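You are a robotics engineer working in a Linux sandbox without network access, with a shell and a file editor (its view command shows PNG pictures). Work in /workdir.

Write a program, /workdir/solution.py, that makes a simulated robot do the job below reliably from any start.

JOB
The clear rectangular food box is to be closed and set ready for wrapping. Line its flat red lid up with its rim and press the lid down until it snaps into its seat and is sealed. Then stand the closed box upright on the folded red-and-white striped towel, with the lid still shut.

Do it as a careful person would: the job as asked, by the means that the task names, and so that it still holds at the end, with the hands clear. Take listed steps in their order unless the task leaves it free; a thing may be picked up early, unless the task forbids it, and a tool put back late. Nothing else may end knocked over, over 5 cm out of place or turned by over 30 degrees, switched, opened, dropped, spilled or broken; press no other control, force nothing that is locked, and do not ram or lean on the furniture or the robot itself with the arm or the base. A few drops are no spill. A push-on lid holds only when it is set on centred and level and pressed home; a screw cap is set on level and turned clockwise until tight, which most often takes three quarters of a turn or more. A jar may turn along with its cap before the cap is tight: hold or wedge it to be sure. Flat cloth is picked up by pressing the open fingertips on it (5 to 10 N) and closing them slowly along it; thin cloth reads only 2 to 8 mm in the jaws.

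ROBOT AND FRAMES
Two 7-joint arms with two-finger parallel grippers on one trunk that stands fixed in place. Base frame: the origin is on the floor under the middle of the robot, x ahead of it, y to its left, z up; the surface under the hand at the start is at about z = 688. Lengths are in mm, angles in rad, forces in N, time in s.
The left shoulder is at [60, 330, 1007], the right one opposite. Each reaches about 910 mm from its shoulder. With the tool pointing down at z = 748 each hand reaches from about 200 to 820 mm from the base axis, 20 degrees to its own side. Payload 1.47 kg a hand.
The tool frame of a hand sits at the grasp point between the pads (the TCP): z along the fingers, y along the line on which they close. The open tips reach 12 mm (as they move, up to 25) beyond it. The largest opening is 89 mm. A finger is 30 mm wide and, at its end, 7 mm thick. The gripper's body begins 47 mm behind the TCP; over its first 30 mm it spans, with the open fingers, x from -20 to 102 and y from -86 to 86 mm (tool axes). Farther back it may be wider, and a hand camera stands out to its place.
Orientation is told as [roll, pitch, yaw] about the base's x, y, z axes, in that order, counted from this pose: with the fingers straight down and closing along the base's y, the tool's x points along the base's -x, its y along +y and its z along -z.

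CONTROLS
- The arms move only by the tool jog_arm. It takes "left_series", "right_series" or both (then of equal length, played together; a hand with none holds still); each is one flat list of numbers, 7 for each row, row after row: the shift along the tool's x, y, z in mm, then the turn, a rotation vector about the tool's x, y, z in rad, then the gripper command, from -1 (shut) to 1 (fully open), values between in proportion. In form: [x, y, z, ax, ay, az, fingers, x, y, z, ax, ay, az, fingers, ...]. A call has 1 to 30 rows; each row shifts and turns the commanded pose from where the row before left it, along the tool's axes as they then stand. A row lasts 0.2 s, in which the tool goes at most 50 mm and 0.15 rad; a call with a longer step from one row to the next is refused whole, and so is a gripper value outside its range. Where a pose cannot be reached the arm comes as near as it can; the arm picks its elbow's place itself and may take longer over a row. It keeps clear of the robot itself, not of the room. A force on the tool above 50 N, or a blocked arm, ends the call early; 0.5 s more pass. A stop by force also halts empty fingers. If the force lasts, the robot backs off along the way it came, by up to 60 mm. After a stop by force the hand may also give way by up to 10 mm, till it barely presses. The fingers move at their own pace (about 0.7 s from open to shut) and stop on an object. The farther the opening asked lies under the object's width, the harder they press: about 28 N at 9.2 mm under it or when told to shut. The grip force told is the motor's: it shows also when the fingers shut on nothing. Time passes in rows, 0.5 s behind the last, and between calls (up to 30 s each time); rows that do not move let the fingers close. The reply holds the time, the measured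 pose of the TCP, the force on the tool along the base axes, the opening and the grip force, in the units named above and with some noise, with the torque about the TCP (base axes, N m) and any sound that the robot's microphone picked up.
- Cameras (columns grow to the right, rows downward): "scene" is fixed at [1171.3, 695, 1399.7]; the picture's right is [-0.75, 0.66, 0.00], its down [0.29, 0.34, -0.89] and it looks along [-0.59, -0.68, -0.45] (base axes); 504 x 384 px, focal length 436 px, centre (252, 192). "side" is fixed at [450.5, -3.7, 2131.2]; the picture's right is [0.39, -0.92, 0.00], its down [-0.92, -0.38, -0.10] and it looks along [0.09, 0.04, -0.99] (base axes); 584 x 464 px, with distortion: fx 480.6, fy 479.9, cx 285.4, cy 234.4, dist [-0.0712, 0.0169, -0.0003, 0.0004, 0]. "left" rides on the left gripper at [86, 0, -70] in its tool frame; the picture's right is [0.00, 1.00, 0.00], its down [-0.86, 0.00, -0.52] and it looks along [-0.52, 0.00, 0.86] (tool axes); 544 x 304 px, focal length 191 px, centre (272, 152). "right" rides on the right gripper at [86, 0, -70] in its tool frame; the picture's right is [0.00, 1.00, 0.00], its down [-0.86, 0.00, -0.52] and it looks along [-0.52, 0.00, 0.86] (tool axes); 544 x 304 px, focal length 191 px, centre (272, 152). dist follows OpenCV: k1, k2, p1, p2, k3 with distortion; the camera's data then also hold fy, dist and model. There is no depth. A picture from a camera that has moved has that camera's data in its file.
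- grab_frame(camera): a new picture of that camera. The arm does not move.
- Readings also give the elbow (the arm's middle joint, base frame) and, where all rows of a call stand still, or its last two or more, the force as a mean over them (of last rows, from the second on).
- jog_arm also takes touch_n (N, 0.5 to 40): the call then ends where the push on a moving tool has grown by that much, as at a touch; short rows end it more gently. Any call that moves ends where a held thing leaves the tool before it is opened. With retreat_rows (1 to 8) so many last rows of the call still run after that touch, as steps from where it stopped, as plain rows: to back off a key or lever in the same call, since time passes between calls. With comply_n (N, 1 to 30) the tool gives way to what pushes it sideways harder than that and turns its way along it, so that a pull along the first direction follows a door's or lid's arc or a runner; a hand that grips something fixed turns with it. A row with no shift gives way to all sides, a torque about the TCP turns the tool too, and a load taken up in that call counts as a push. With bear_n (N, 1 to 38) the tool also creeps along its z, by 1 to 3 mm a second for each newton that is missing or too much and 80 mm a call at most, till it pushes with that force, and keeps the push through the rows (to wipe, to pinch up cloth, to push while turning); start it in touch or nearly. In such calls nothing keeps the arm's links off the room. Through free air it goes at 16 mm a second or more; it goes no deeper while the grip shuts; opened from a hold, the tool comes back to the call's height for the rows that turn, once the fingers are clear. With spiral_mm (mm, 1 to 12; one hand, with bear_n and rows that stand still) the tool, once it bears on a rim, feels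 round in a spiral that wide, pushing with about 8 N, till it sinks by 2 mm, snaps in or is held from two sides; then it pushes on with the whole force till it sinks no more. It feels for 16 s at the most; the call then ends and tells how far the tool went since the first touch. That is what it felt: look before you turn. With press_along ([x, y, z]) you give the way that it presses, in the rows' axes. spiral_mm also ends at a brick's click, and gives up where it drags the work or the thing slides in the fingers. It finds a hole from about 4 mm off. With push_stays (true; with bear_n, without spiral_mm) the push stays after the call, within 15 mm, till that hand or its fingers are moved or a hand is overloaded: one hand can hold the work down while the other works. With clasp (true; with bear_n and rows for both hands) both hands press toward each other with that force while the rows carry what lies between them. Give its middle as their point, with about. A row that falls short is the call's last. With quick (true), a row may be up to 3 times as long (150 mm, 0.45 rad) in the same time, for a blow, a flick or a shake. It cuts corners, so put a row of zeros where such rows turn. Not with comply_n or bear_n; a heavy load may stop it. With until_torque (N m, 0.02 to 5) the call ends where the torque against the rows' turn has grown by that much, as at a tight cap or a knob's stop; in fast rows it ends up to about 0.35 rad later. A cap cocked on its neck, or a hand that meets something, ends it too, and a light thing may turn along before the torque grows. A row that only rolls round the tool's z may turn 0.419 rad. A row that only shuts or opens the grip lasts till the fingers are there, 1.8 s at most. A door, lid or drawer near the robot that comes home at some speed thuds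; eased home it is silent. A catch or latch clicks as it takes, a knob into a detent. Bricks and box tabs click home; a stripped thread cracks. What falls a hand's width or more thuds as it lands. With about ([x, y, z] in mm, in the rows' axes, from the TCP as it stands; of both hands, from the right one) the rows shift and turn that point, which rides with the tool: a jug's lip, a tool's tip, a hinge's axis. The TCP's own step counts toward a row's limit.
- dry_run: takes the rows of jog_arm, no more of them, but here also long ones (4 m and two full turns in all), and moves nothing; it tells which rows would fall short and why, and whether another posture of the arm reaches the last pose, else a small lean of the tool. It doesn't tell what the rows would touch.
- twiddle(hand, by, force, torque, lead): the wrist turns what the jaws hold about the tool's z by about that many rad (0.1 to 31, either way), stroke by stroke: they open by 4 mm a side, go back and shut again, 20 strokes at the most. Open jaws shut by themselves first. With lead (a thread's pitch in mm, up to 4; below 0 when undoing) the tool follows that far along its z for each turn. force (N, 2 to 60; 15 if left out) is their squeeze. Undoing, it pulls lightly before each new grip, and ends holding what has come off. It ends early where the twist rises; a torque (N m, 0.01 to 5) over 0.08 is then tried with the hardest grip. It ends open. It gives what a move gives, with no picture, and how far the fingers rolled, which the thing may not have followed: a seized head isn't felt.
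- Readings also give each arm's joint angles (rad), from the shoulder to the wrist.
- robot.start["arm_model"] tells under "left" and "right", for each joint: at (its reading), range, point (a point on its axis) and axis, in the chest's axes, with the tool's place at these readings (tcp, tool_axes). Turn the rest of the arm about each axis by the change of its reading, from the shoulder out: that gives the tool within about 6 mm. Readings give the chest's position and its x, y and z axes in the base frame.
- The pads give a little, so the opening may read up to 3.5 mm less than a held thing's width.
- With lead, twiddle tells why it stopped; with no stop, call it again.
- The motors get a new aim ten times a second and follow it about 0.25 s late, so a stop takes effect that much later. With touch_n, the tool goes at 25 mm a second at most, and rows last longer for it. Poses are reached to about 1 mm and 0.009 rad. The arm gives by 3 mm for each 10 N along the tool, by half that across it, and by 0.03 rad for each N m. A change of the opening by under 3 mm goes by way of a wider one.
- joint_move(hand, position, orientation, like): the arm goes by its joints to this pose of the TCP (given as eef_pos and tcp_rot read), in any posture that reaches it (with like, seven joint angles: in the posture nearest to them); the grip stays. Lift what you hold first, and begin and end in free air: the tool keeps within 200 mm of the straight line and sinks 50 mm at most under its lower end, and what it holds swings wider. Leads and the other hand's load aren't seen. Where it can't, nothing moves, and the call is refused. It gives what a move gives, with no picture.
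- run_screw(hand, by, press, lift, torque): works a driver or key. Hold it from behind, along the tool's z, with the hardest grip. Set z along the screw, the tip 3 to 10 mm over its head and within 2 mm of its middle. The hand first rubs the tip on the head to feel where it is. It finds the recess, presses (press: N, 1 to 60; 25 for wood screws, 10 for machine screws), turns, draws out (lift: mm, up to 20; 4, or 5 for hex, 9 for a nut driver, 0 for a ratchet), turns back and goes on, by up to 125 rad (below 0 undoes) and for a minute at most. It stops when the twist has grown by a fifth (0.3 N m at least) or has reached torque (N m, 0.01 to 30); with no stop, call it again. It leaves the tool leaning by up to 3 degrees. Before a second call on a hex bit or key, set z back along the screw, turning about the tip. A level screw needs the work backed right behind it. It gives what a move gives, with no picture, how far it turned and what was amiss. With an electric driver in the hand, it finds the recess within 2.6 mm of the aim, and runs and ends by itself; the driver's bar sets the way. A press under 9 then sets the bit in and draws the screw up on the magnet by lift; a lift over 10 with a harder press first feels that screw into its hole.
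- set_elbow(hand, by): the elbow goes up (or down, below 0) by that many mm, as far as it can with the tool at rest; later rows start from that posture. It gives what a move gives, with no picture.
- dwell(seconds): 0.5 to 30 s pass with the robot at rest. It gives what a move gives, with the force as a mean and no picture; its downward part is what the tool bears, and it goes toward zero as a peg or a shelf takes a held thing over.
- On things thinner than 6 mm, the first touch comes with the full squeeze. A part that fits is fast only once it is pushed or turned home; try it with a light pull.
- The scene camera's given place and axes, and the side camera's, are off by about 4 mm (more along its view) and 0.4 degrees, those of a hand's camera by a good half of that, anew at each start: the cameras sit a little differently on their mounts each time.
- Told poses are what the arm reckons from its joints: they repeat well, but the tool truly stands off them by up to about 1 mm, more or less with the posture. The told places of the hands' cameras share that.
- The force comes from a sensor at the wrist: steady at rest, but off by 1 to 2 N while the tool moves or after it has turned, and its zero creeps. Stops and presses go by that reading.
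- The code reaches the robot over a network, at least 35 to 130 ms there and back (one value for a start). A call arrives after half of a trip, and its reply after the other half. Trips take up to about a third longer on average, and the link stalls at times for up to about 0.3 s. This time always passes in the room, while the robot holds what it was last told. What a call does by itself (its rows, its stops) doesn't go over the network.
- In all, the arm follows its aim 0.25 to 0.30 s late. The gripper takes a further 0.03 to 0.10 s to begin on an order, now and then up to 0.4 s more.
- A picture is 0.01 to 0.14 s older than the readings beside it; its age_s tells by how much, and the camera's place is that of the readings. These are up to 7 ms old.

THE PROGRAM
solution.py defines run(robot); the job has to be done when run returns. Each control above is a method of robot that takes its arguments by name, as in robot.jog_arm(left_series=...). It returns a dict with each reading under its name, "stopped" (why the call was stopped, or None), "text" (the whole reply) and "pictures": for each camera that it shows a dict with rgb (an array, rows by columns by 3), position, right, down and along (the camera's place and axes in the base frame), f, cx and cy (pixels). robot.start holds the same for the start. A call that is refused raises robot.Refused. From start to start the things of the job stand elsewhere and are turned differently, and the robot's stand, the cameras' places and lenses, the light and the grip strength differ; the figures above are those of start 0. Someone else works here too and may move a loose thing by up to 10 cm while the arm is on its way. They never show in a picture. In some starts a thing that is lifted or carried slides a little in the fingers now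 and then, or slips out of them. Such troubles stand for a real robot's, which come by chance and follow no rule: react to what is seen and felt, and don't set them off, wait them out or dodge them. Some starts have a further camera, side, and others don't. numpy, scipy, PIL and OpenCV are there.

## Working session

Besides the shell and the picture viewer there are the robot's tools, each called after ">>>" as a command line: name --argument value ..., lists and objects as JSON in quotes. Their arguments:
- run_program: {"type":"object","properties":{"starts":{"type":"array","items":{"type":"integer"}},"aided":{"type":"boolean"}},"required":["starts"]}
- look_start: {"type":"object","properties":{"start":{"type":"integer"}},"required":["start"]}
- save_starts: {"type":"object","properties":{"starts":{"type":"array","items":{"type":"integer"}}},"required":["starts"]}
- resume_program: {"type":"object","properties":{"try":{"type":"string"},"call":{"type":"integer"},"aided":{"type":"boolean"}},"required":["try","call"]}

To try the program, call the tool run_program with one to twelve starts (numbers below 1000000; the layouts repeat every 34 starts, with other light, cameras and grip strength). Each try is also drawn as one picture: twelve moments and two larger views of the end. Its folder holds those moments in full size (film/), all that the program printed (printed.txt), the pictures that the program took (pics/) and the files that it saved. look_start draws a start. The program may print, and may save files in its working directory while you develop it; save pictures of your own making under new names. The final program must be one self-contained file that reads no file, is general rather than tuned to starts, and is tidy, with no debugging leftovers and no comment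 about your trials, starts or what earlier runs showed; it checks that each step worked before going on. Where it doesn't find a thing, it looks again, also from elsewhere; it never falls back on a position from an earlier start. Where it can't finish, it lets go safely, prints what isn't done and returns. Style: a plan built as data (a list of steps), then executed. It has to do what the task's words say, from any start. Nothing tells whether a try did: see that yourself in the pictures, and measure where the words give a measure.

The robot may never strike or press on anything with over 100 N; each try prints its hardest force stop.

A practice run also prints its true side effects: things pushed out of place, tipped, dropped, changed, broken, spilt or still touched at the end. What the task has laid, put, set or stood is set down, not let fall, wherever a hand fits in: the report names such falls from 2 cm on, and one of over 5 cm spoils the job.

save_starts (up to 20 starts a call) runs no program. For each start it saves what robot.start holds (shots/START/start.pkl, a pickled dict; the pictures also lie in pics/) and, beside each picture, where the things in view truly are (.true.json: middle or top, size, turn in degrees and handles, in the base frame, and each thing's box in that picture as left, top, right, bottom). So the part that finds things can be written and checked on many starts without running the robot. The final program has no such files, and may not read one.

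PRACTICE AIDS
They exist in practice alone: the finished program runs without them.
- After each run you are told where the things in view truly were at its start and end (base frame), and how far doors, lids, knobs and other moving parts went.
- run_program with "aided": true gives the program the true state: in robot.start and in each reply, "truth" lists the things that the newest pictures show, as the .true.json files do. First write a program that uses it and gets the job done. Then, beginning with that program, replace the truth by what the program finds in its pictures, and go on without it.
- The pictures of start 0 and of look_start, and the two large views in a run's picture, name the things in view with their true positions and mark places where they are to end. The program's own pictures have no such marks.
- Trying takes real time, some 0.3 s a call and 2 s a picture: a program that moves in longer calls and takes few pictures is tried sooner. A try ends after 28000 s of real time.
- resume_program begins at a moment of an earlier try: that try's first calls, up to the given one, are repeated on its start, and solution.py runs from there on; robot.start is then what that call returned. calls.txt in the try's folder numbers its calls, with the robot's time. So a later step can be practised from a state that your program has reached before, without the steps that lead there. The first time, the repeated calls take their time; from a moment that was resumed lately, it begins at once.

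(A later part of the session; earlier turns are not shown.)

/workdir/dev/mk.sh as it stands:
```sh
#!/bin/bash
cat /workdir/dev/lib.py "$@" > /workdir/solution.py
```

View /workdir/dev/v.png

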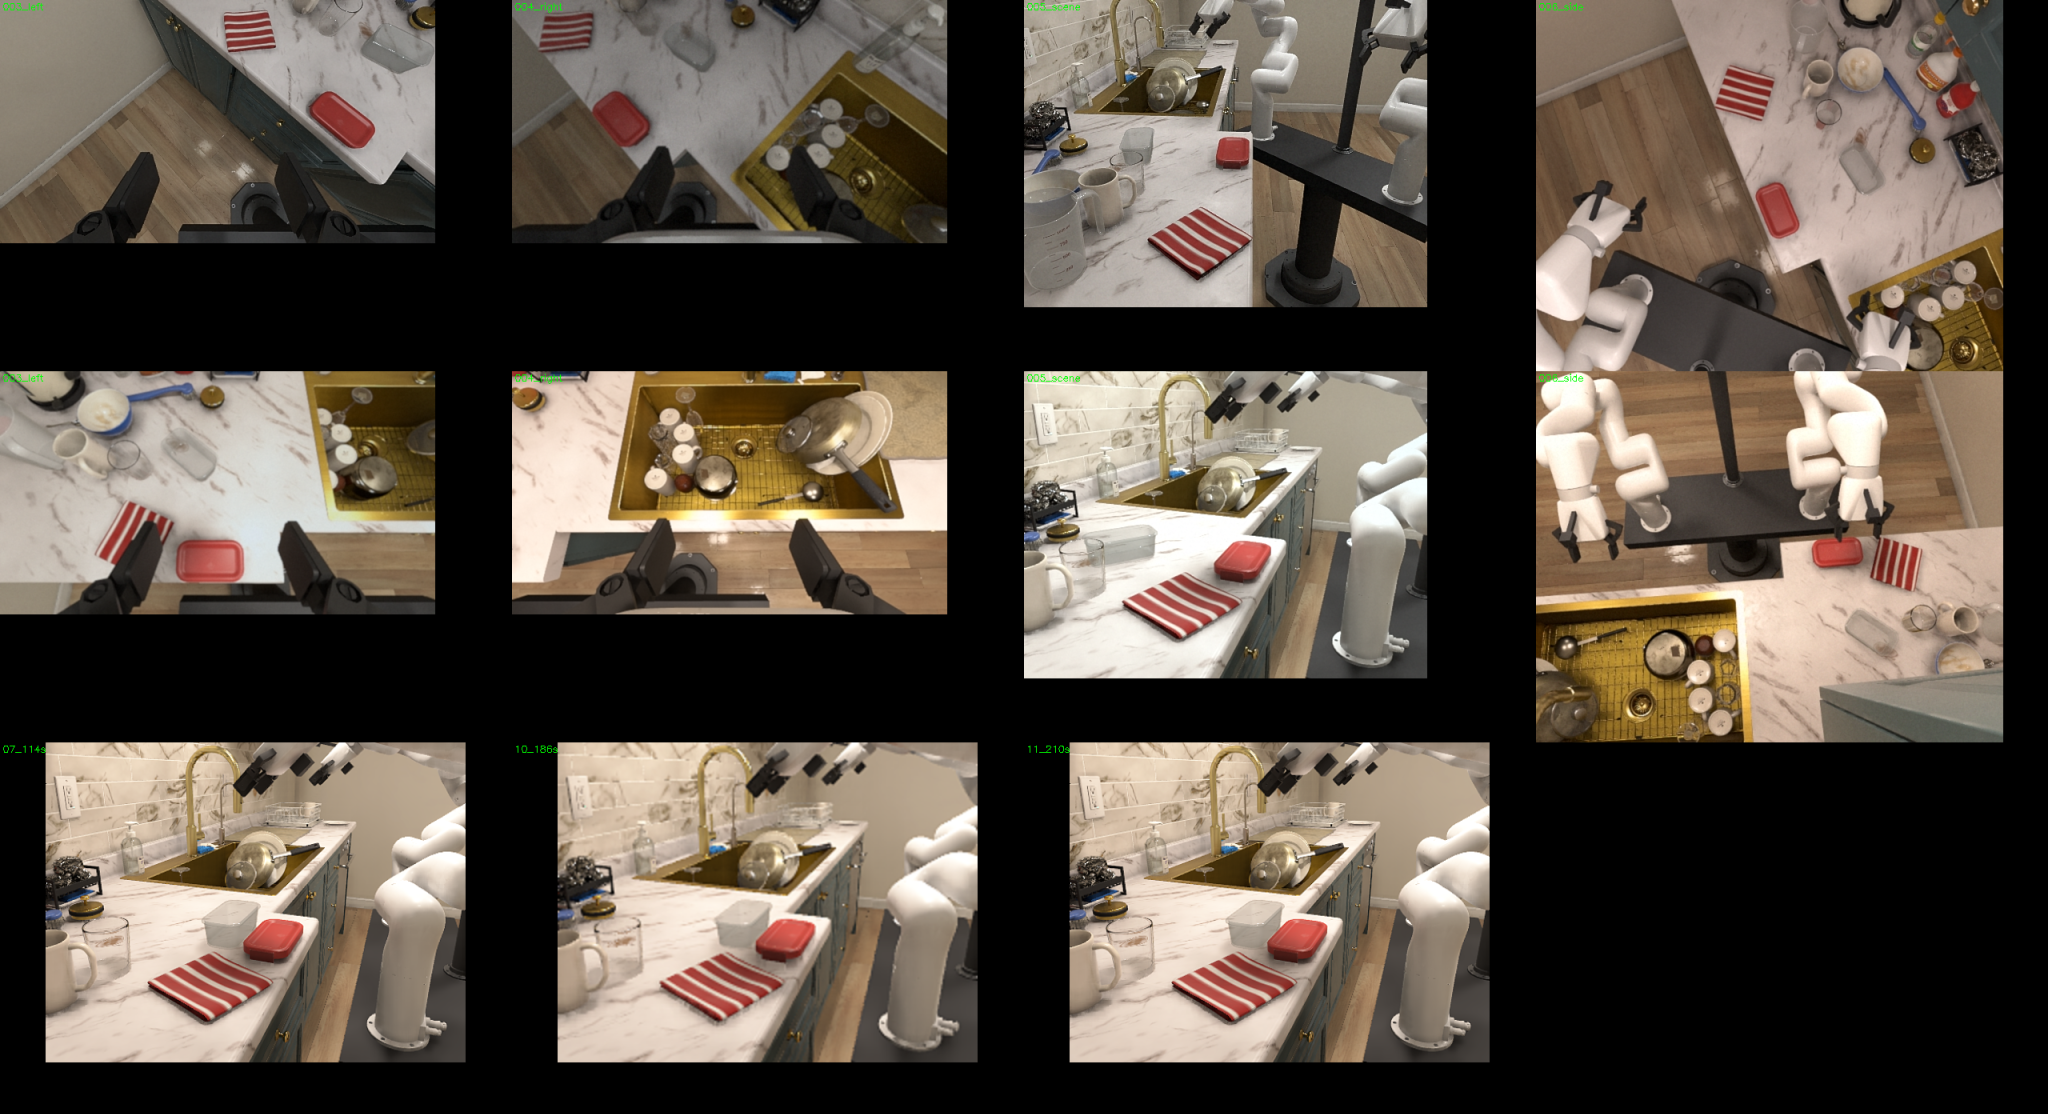

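```bash
cd /workdir && cat mk.sh src/mk.sh 2>/dev/null; ls; ls src runs; cat src/a_base.py src/b_aided.py
```

```text
#!/bin/bash
cd /workdir/src; cat a_base.py $1 c_arms.py d_plan.py e_steps.py $2 > /workdir/solution.py; python -m pyflakes /workdir/solution.py 2>/dev/null; python -c "import ast;ast.parse(open('/workdir/solution.py').read())"
dev
pics
runs
shots
solution.py
src
start0
runs:
002_start0
003_start0
004_start0
005_start0
005_start1
005_start2
005_start5
006_start0
006_start2
007_start13
008_start13
009_start13
010_start0
011_start1
012_start1
013_start1
014_start1
015_start1
016_start1
017_start1
018_start1
019_start1
020_start1
021_start0
021_start3

src:
a_base.py
b_aided.py
c_arms.py
d_plan.py
e_steps.py
mk.sh
"""Close the clear food box with its red lid and stand it on the striped towel.

The lid is wider than a gripper opens, so both hands clasp it by its ends. The open box is first
slid to a place that both arms reach. The closed box is carried by its body, under the lid's skirt.
Poses are 4 x 4 matrices (mm); a thing's frame lies under its middle, with x along its long side.
"""
import itertools
import math
from collections import namedtuple

import cv2
import numpy as np
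from scipy.spatial.transform import Rotation

HANDS = ("left", "right")
DEG = math.pi / 180

Size = namedtuple("Size", "length width height corner")
BOX = Size(162, 90, 61, 21)         # at the rim
LID = Size(170, 98, 27, 25)         # standing on its two end tabs
TOWEL = Size(161, 161, 17, 6)
TAB_DROP = 10                       # how far the tabs hang below the lid's skirt
SEAT = 42                           # height of the seated lid's frame over the box's
PANEL = 23                          # height of the lid's sunken middle in its own frame

OPEN = 89                           # the jaws' widest opening
TIP = 24                            # shut fingertips reach this far past the TCP


class Setback(Exception):
    """A step did not work; `redo` names the step to go on from (None: the same one)."""

    def __init__(self, why, redo=None):
        super().__init__(why)
        self.redo = redo


# ---------------------------------------------------------------------------------------- geometry

def shift(x=0.0, y=0.0, z=0.0):
    offset = np.stack(np.broadcast_arrays(x, y, z), -1)
    pose = np.tile(np.eye(4), offset.shape[:-1] + (1, 1))
    pose[..., :3, 3] = offset
    return pose


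def turn(axis, angle):
    i, j = {"x": (1, 2), "y": (2, 0), "z": (0, 1)}[axis]
    pose = np.tile(np.eye(4), np.shape(angle) + (1, 1))
    pose[..., i, i] = pose[..., j, j] = np.cos(angle)
    pose[..., j, i], pose[..., i, j] = np.sin(angle), -np.sin(angle)
    return pose


def place(x, y, z, yaw):
    return shift(x, y, z) @ turn("z", yaw)


def at(pose):
    return pose[..., :3, 3]


def yaw_of(pose):
    return np.arctan2(pose[..., 1, 0], pose[..., 0, 0])


def tilt_of(pose):
    return math.acos(min(1.0, pose[2, 2]))


def levelled(pose, z):
    return place(pose[..., 0, 3], pose[..., 1, 3], z, yaw_of(pose))


def leftward(pose):
    """The same place of a symmetric thing, with its x axis pointing to the robot's left."""
    return pose @ turn("z", np.where(pose[..., 1, 0] < 0, math.pi, 0.0))


def wrap(angle, period=2 * math.pi):
    return (angle + period / 2) % period - period / 2


def apart(a, b):
    """Level distance between two poses."""
    return np.linalg.norm(at(a)[..., :2] - at(b)[..., :2], axis=-1)


def drift(a, b):
    """About how far the ends of the box or the lid move from one pose to the other."""
    return apart(a, b) + LID.length / 2 * abs(wrap(yaw_of(a) - yaw_of(b), math.pi))


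def between(a, b, share):
    """The level pose that share of the way from a to b."""
    point = at(a) + share * (at(b) - at(a))
    return place(*np.moveaxis(point, -1, 0), yaw_of(a) + share * wrap(yaw_of(b) - yaw_of(a)))


def apply(pose, points):
    return points @ np.swapaxes(pose[..., :3, :3], -1, -2) + at(pose)[..., None, :]


def outline(size, z=0.0, inset=0.0, step=6.0):
    """Evenly spaced points round a thing's rounded rectangle, anticlockwise."""
    angle = np.concatenate([np.linspace(k, k + 1, 12) for k in range(4)]) * math.pi / 2
    signs = np.repeat([[1, 1], [-1, 1], [-1, -1], [1, -1]], 12, 0)
    points = (signs * (np.array(size[:2]) / 2 - size.corner)
              + (size.corner - inset) * np.c_[np.cos(angle), np.sin(angle)])
    points = resample(points, step)
    return np.c_[points, np.full(len(points), z)]


def resample(loop, step):
    closed = np.vstack([loop, loop[:1]])
    run = np.r_[0, np.cumsum(np.linalg.norm(np.diff(closed[:, :2], axis=0), axis=1))]
    marks = np.linspace(0, run[-1], max(8, round(run[-1] / step)), endpoint=False)
    return np.stack([np.interp(marks, run, column) for column in closed.T], 1)


def outside(points, pose, size):
    """Level distance of the points from a thing's outline, below zero within it."""
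    local = (points[..., :2] - pose[:2, 3]) @ pose[:2, :2]
    over = np.abs(local) - (np.array(size[:2]) / 2 - size.corner)
    return np.linalg.norm(over.clip(0), axis=-1) + over.max(-1).clip(None, 0) - size.corner


# ------------------------------------------------------------------------------------------- grips

DOWN = np.diag([-1.0, 1.0, -1.0, 1.0])      # the tool at roll, pitch and yaw zero
AHEAD = turn("z", math.pi) @ DOWN           # fingers down, camera toward +x
WALL_LEAN = 6 * DEG                         # the box's walls taper by this much
BODY_GRIP = shift(-57, 0, 23.5) @ AHEAD @ turn("y", 67 * DEG)


def face_grip(facing, distance, along, z, outward, side, lean):
    """The tool from above at an upright face of a thing, closing across that face. The wrist leans
    off the face by `outward`, and by `lean` away from the camera, which is on the given side."""
    return (turn("z", facing) @ shift(distance, along, z) @ turn("y", outward)
            @ turn("z", side * math.pi / 2) @ AHEAD @ turn("y", lean))


def wall_grip(wall, along, side, lean, tip=0.0):
    """A pinch on one of the open box's four walls; `tip` leans it further, for more reach."""
    distance = np.where(wall % 2, BOX.width, BOX.length) / 2 - 5
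    return face_grip(wall * math.pi / 2, distance, along, BOX.height - 1, WALL_LEAN + tip, side, lean)


def clasp_grip(hand, lean, gap=0.0, z=0.0):
    """Shut fingers that bear with their step on the lid's tab, both cameras on its -y side."""
    facing, side = (0.0, -1) if hand == "left" else (math.pi, 1)
    return face_grip(facing, LID.length / 2 + gap, 0, 21 + z, 13 * DEG, side, lean) @ shift(0, 13 * side, -14)


def backed(pose, distance):
    """The tool drawn back along its own axis."""
    return pose @ shift(z=-distance)


import pickle
np.set_printoptions(precision=1, suppress=True, linewidth=170)
NAMES = {'lid': 'lid', 'box': 'food box', 'towel': 'folded tea towel'}
class Eyes:
    def __init__(self, rig):
        self.rig = rig; self.truth = {}; self.log = []
        self.fixed = [c for c in rig.now['pictures'] if c not in HANDS]
        self.mounts = {}
        for hand in HANDS:
            pic, back = rig.now['pictures'][hand], np.linalg.inv(rig.pose(hand))
            self.mounts[hand] = (apply(back, np.array([pic['position']]))[0], back[:3, :3] @ pic['along'])
    def take(self, hands):
        pics = {}
        for c in list(hands) + self.fixed:
            rep = self.rig.call('grab_frame', camera=c); pics[c] = rep['pictures'][c]
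            for t in rep['truth']: self.truth[t['name']] = t
        return pics
    def true(self, name):
        t = self.truth[NAMES[name]]
        z = {'lid': t['centre'][2] - 18.5, 'box': t['centre'][2] - 30.5, 'towel': 910}[name]
        return place(*t['centre'][:2], z, t['yaw'] * DEG) @ turn('x', t['tilt'] * DEG * (t['tilt'] > 3))
    def note(self, what, pics, job, before=None):
        rec = dict(what=what, pics=pics, truth={k: self.truth.get(v) for k, v in NAMES.items()}, before=before, holding=job.holding, clock=self.rig.now['clock'],
                   hands={h: (self.rig.pose(h), self.rig.width(h)) for h in HANDS})
        self.log.append(0); pickle.dump(rec, open('look%03d.pkl' % len(self.log), 'wb'))
        print('         ', len(self.log), what, [(k, t['centre'], t['yaw'], t['tilt']) for k, t in rec['truth'].items() if t and (k == what or what == 'survey')], 'w', [self.rig.width(h) for h in HANDS], self.rig.sounds)
    def find(self, name, pics, before, job):
        self.note(name, pics, job, before)
        return facing(self.true(name), before)
    def survey(self, pics, job):
        self.note('survey', pics, job)
        job.counter = job.counter or 910
        job.lid, job.box, job.towel = self.true('lid'), self.true('box'), self.true('towel')
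        return True
```

```bash
cd /workdir && cat src/c_arms.py src/d_plan.py
```

```text
# -------------------------------------------------------------------------------------------- arms

class Chain:
    """One arm's kinematics in the base frame, for many postures at once."""

    def __init__(self, model, chest, chest_axes):
        to_base = np.array(chest_axes, float)
        self.zero = np.array(model["at"], float)
        self.low, self.high = np.array(model["range"], float).T
        self.low[3], self.high[3] = 0.55, 2.8           # the elbow neither stretched nor folded
        self.low[5] = 0.2                               # the wrist bent, always the same way
        self.points = np.array(model["point"]) @ to_base + chest
        self.axes = np.array(model["axis"]) @ to_base
        self.axes /= np.linalg.norm(self.axes, axis=1, keepdims=True)
        self.cross = np.cross(np.eye(3), self.axes[:, None])
        self.tool = shift(*np.array(model["tcp"]) @ to_base + chest)
        self.tool[:3, :3] = Rotation.from_matrix((np.array(model["tool_axes"]) @ to_base).T).as_matrix()
        self.shoulder = shift(*self.points[0])

    def forward(self, q):
        """The tool's poses, and each joint's place and axis."""
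        angle = (q - self.zero)[..., None, None]
        turns = np.eye(3) + np.sin(angle) * self.cross + (1 - np.cos(angle)) * (self.cross @ self.cross)
        moved = shift(np.zeros(len(q)))
        points, axes = np.empty((2, len(q), 7, 3))
        for i in range(7):
            points[:, i] = moved[:, :3, :3] @ self.points[i] + at(moved)
            axes[:, i] = moved[:, :3, :3] @ self.axes[i]
            moved[:, :3, :3] = moved[:, :3, :3] @ turns[:, i]
            moved[:, :3, 3] = points[:, i] - moved[:, :3, :3] @ self.points[i]
        return moved @ self.tool, points, axes

    def guess(self, poses):
        wrist = at(backed(poses, 200)) - at(self.shoulder)
        q = np.tile([0, 0.1, 0, 1.7, 0, 1.5, 0], (len(poses), 1))
        q[:, 0] = np.arctan2(wrist[:, 1], wrist[:, 0])
        rest = np.linalg.inv(self.forward(q)[0]) @ poses
        q[:, 6] = np.arctan2(rest[:, 1, 0] - rest[:, 0, 1], rest[:, 0, 0] + rest[:, 1, 1])
        return q

    def solve(self, poses, seed=None, floor=-math.inf):
        """Elbow-up postures for the poses and the room they leave, in rad to the nearest joint
        limit; below zero where a pose is out of reach or the wrist would touch the floor level."""
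        q = self.guess(poses) if seed is None else seed.copy()
        todo = np.arange(len(q))
        for _ in range(25):
            tool, points, axes = self.forward(q[todo])
            twist = poses[todo, :3, :3] @ np.swapaxes(tool[:, :3, :3], 1, 2)
            miss = np.c_[(at(poses[todo]) - at(tool)) / 300, Rotation.from_matrix(twist).as_rotvec()]
            columns = np.concatenate([np.cross(axes, at(tool)[:, None] - points) / 300, axes], 2)
            columns[:, 2] = 0
            damped = np.swapaxes(columns, 1, 2) @ columns + 2e-3 * np.eye(6)
            step = (columns @ np.linalg.solve(damped, miss[..., None]))[..., 0]
            q[todo] += step / np.maximum(1, np.abs(step).max(1, keepdims=True) / 0.4)
            todo = todo[np.linalg.norm(miss, axis=1) > 4e-3]
            if not len(todo):
                break
        if seed is None:
            q[:, 6] = wrap(q[:, 6])
        room = np.minimum(q - self.low, self.high - q).min(1)
        _, points, axes = self.forward(q)
        wrist = np.minimum(points[:, 5, 2], points[:, 5, 2] + 60 * axes[:, 5, 2]) - 45
        room = np.minimum(room, (wrist - floor) / 100)
        room[todo] = -1
        return q, room

    def room(self, path, floor=-math.inf):
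        """The least room along a path, given as a list of equally shaped arrays of poses."""
        path = np.broadcast_arrays(*path)
        least = np.full(path[0].shape[:-2], math.inf).ravel()
        alive, q = np.arange(len(least)), None
        for poses in path:
            if len(alive):
                q, room = self.solve(poses.reshape(-1, 4, 4)[alive], q, floor)
                least[alive] = np.minimum(least[alive], room)
                alive, q = alive[room > 0], q[room > 0]
        return least.reshape(path[0].shape[:-2])


class Rig:
    """The robot's controls in terms of poses, with the latest readings."""

    def __init__(self, robot):
        self.robot = robot
        self.now = dict(robot.start)
        self.chains = {hand: Chain(self.now["arm_model"][hand], self.now["chest position"], self.now["chest axes"])
                       for hand in HANDS}
        self.opening = {hand: self.width(hand) for hand in HANDS}
        self.sounds = []

    def call(self, control, **arguments):
        reply = getattr(self.robot, control)(**arguments)
        self.now.update(reply)
        self.sounds += [line for line in reply["text"].splitlines() if line.startswith("heard")]
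        return reply

    def pose(self, hand):
        pose = shift(*self.now[hand + "_eef_pos"])
        pose[:3, :3] = Rotation.from_euler("xyz", self.now[hand + "_tcp_rot"]).as_matrix()
        return pose @ DOWN

    def width(self, hand):
        return self.now[hand + "_width"]

    def force(self, hand):
        return np.array(self.now[hand + "_wrist_force"])

    def command(self, hand):
        return min(1.0, 2 * self.opening[hand] / OPEN - 1)

    def rows(self, paths, step, about=None):
        """Each hand's rows through its poses, all hands reaching their n-th pose together."""
        poses = {hand: self.pose(hand) for hand in paths}
        points = {hand: np.r_[0.0, 0, 0, 1] if about is None else np.linalg.solve(pose, np.r_[about, 1])
                  for hand, pose in poses.items()}
        rows = {hand: [] for hand in paths}
        for goals in zip(*paths.values()):
            legs = {hand: ((goal - poses[hand])[:3] @ points[hand],
                           Rotation.from_matrix(poses[hand][:3, :3].T @ goal[:3, :3]).as_rotvec())
                    for hand, goal in zip(paths, goals)}
            count = math.ceil(max(max(np.linalg.norm(way) / step, np.linalg.norm(twist) / min(0.14, step / 120), 1)
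                                  for way, twist in legs.values()))
            for (hand, (way, twist)), goal in zip(legs.items(), goals):
                for k in range(count):
                    axes = poses[hand][:3, :3] @ Rotation.from_rotvec(twist * k / count).as_matrix()
                    rows[hand].append([*way @ axes / count, *twist / count, self.command(hand)])
                poses[hand] = goal
        return rows

    def play(self, rows, **options):
        """Run the rows; False if the robot ended them early."""
        for first in range(0, len(next(iter(rows.values()))), 30):
            series = {hand + "_series": np.ravel(part[first:first + 30]).tolist() for hand, part in rows.items()}
            reply = self.call("jog_arm", **series, **options)
            if reply["stopped"]:
                return False
        return True

    def still(self, hand, count):
        return [[0.0] * 6 + [self.command(hand)]] * count

    def miss(self, hand, goal):
        return np.linalg.norm(at(backed(self.pose(hand), 100)) - at(backed(goal, 100)))

    def move(self, paths, step=40):
        """Take the hands through their poses, `step` mm a row, and check that they arrive."""
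        if not self.play(self.rows(paths, step)):
            raise Setback("a move was stopped: %s" % self.now["stopped"])
        for tolerance in (2.5, 8):
            late = {hand: path[-1:] for hand, path in paths.items() if self.miss(hand, path[-1]) > tolerance}
            if late and (tolerance == 8 or not self.play(self.rows(late, step))):
                raise Setback("the %s hand did not get to its place" % next(iter(late)))

    def feel(self, paths, step=5, touch=3):
        """Move gently; True if a hand touched something on the way."""
        return not self.play(self.rows(paths, step), touch_n=touch)

    def travel(self, goals):
        """Straight through free air, each wrist turning the way round that its joints allow."""
        shares = np.linspace(0, 1, 7)[1:, None]
        paths = {}
        for hand, goal in goals.items():
            chain, start = self.chains[hand], at(self.pose(hand))
            q = np.array(self.now[hand + "_joint angles"])
            path = chain.forward(q + shares * (chain.solve(goal[None])[0] - q))[0]
            path[:, :3, 3] = start + shares * (at(goal) - start)
            paths[hand] = [*path[:-1], goal]
        self.move(paths, 48)

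    def swing(self, hand, goal):
        """Go by the joints, into the elbow-up posture."""
        like = self.chains[hand].solve(goal[None])[0][0]
        angles = Rotation.from_matrix((goal @ DOWN)[:3, :3]).as_euler("xyz")
        self.call("joint_move", hand=hand, position=at(goal).tolist(), orientation=angles.tolist(), like=like.tolist())
        if self.miss(hand, goal) > 15:
            raise Setback("the %s arm did not get into its posture" % hand)

    def fingers(self, hand, opening):
        self.opening[hand] = opening
        self.play({hand: self.still(hand, 2)})

    def clasp(self, paths, middle, step):
        """Carry what lies between the hands, pressing on it from both sides."""
        rows = {hand: part + self.still(hand, 2) for hand, part in self.rows(paths, step, middle).items()}
        about = np.linalg.solve(self.pose("right"), np.r_[middle, 1])[:3]
        return self.play(rows, clasp=True, bear_n=10, about=about.tolist())


# ---------------------------------------------------------------------------------------- planning

LID_LIFT = BOX.height + 12          # the carried lid's tabs clear the rim
BOX_LIFT = TOWEL.height + 15        # the carried box clears the towel
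PEEP = shift(0, 75, LID_LIFT)       # from here, beside the box, the clasping hands' cameras see its rim
NUDGE = shift(14, 13, SEAT)         # seating the lid pushes the box about this far
REACH_IN = 75                       # the body grip is entered from this far back


def options(*choices):
    """All combinations of the choices, one array for each."""
    return np.array(list(itertools.product(*choices)), float).T


def strain(room):
    """The cost of a posture with that much room."""
    return np.where(room > 0.03, 150 * (0.45 - room).clip(0), math.inf)


def best(costs):
    """Along the first axis: the cheapest option's index and its cost."""
    return costs.argmin(0), costs.min(0)


def plan_clasp(chains, lid, boxes):
    """For each place of the box, each hand's lean for taking the lid there, and the cost."""
    lid, boxes = leftward(lid), leftward(boxes)
    lifted = levelled(lid, boxes[0, 2, 3] + LID_LIFT)
    path = [lid, lifted, between(lifted, boxes @ PEEP, 0.5), boxes @ PEEP, boxes @ shift(-8, -7, LID_LIFT),
            boxes @ NUDGE, boxes @ NUDGE @ shift(z=45)]
    leans = np.array([0, 12, 24, -8]) * DEG
    chosen, total = {}, 0
    for hand in HANDS:
        grips = clasp_grip(hand, leans)[:, None]
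        room = chains[hand].room([lid @ clasp_grip(hand, leans, 20, 75)[:, None]] + [pose @ grips for pose in path])
        index, cost = best(strain(room) + np.abs(leans[:, None]) / DEG / 2)
        chosen[hand], total = leans[index], total + cost
    return chosen, total + 0.1 * np.abs(yaw_of(boxes) - yaw_of(lid)) / DEG


def plan_press(chains, lids):
    """For each place of the seated lid: the hand and the pose that touch its middle, and the cost."""
    poses, costs = [], []
    for hand in HANDS:
        out = at(lids) - at(chains[hand].shoulder)
        poses.append(place(*at(lids).T, np.arctan2(out[:, 1], out[:, 0])) @ shift(z=PANEL + TIP) @ AHEAD)
        costs.append(strain(chains[hand].room([backed(poses[-1], 40), poses[-1]])))
    index, cost = best(np.array(costs))
    return index, np.array(poses)[index, np.arange(len(lids))], cost


def carry_path(boxes, towel, cleared, swivel):
    """The closed box's poses to the towel. It goes by way of `cleared`, the place that the lid has
    left, since that is known to be free."""
    lifted = boxes @ shift(z=BOX_LIFT)
    goal = place(*at(towel), yaw_of(boxes) + swivel) @ shift(z=TOWEL.height)
    detour = np.where(apart(boxes, towel) > TOWEL.length, 0.6, 0.0)[..., None]
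    corner = lifted.copy()
    corner[..., :2, 3] += detour * (at(cleared) - at(boxes))[..., :2]
    over = levelled(goal, towel[2, 3] + BOX_LIFT)
    return [lifted, corner, between(corner, over, 0.5), over, goal]


def nearest_hand(chains, thing):
    return min(HANDS, key=lambda hand: apart(chains[hand].shoulder, thing))


def plan_carry(chains, boxes, towel, cleared):
    """For each place of the closed box, gripped at its -x end by the hand on the towel's side: the
    turn on the way to the towel, and the cost."""
    swivels = np.arange(-45, 46, 15) * DEG
    path = [boxes] + carry_path(boxes, towel, cleared, swivels[:, None])
    tools = [backed(boxes @ BODY_GRIP, REACH_IN)] + [pose @ BODY_GRIP for pose in path]
    room = chains[nearest_hand(chains, towel)].room(tools + [backed(tools[-1], REACH_IN)], towel[2, 3] + 10)
    index, cost = best(strain(room) + np.abs(swivels[:, None]) / DEG / 10)
    return swivels[index], cost


def clearance(boxes, lid, towel):
    """How far the box keeps from the towel, the lid and the fingers that will clasp the lid."""
    rim = apply(boxes, outline(BOX, step=15))
    fingers = Size(LID.length + 80, 30, 0, 5)
    return np.min([outside(rim, *other).min(-1) for other in ((lid, LID), (lid, fingers), (towel, TOWEL))], 0)


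def workable(chains, boxes, lid, towel):
    """The cost of closing the box at each of these places and carrying it off by its -x end."""
    closed = boxes.copy()
    closed[:, :2, 3] = at(leftward(boxes) @ NUDGE)[:, :2]
    cost = np.where(outside(at(closed @ shift(-160)), towel, TOWEL) > 25, 0.0, math.inf)
    for part in (lambda some: plan_press(chains, closed[some] @ shift(z=SEAT)),
                 lambda some: plan_carry(chains, closed[some], towel, lid),
                 lambda some: plan_clasp(chains, lid, boxes[some])):
        alive = np.isfinite(cost)
        if alive.any():
            cost[alive] += part(alive)[-1]
    return cost


def slide_path(box, goals, lid, spin):
    """The open box's poses to each goal: it does its turning while still clear of the lid."""
    away = at(goals) - at(lid)
    spare = (165 / np.linalg.norm(away, axis=-1, keepdims=True) - 1).clip(0)
    way = at(goals) + spare * away - at(box)
    path = [place(*np.moveaxis(at(box) + share * way, -1, 0), yaw_of(box) + share ** 1.5 * spin)
            for share in np.linspace(0, 1, 7)[1:]]
    return path + [place(*np.moveaxis(at(goals), -1, 0), yaw_of(box) + spin)]


def work_place(chains, box, lid, towel):
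    """The best place for closing the box, on the free stretch between the lid and the box."""
    way = at(box) - at(lid)
    along, across, yaw = options(range(100, 221, 15), range(-75, 76, 25), np.arange(0, 360, 10) * DEG)
    spots = at(place(*at(lid), math.atan2(way[1], way[0])) @ shift(along, across))
    goals = place(spots[:, 0], spots[:, 1], box[2, 3], yaw)
    spin = wrap(yaw - yaw_of(box), math.pi)
    free = np.min([clearance(pose, lid, towel) for pose in slide_path(box, goals, lid, spin)[1:]], 0)
    keep = (free > 8) & (clearance(goals, lid, towel) > 18)
    cost = workable(chains, goals[keep], lid, towel) + 0.3 * np.abs(across[keep]) + 0.1 * along[keep]
    if not np.isfinite(cost).any():
        raise Setback("no place for the box suits both arms")
    return goals[keep][cost.argmin()]


def plan_slide(chains, box, goal, lid):
    """The hand, the pinch (as taken and as carried) and the box's path to the goal. Where no pinch
    lasts all the way, the path leaves some of the turning to a second pinch."""
    wall, along, side, lean, tip = options(range(4), (0, -40, 40), (-1, 1), np.array([0, 12, 24, 34]) * DEG,
                                           np.array([0, 10, 20]) * DEG)
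    keep = (wall % 2 == 1) | (along == 0)
    wall, along, side, lean, tip = (values[keep] for values in (wall, along, side, lean, tip))
    taken, carried = wall_grip(wall, along, side, lean, tip), wall_grip(wall, along, side, lean)
    effort = 0.5 * lean / DEG + 3 * tip / DEG + 0.1 * np.abs(along) + 12 * (wall % 2 == 0)
    spin = wrap(yaw_of(goal) - yaw_of(box), math.pi)
    plans = []
    for hand, share in itertools.product(HANDS, (1, 0.5, 0)):
        path = slide_path(box, goal, lid, share * spin)[:None if share == 1 else -1]
        tools = [backed(box @ taken, 60), box @ taken, path[0] @ taken, path[1] @ taken]
        tools += [pose @ carried for pose in path[2:]]
        index, cost = best(strain(chains[hand].room(tools + [backed(tools[-1], 60)])) + effort + 150 * (1 - share))
        plans.append((cost, hand, taken[index], carried[index], path))
    cost, *plan = min(plans, key=lambda entry: entry[0])
    if not np.isfinite(cost):
        raise Setback("the box is out of reach")
    return plan


def plan_view(chains, mounts, thing):
    """The hand and the pose from which its camera looks down on a thing best."""
    back, height, slant = options((0, 60, 120, 180, 260, -50), (240, 300), np.array([0, 30, -30]) * DEG)
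    plans = []
    for hand in HANDS:
        out = at(thing) - at(chains[hand].shoulder)
        eye, along = mounts[hand]
        lean = np.arctan2(back, height - BOX.height) + math.atan2(-along[0], along[2]) - 12 * DEG
        poses = (place(*at(thing), math.atan2(out[1], out[0]) + slant) @ shift(-back, 0, height)
                 @ AHEAD @ turn("y", lean) @ shift(*-eye))
        low = poses[:, 2, 3] < thing[2, 3] + 140
        index, cost = best(strain(chains[hand].room([poses])) + 0.2 * np.abs(back) + 0.1 * height
                           + 10 * np.abs(slant) + np.where(low, math.inf, 0))
        plans.append((cost, hand, poses[index]))
    cost, *plan = min(plans, key=lambda entry: entry[0])
    if not np.isfinite(cost):
        raise Setback("no hand can look at that place")
    return plan
```

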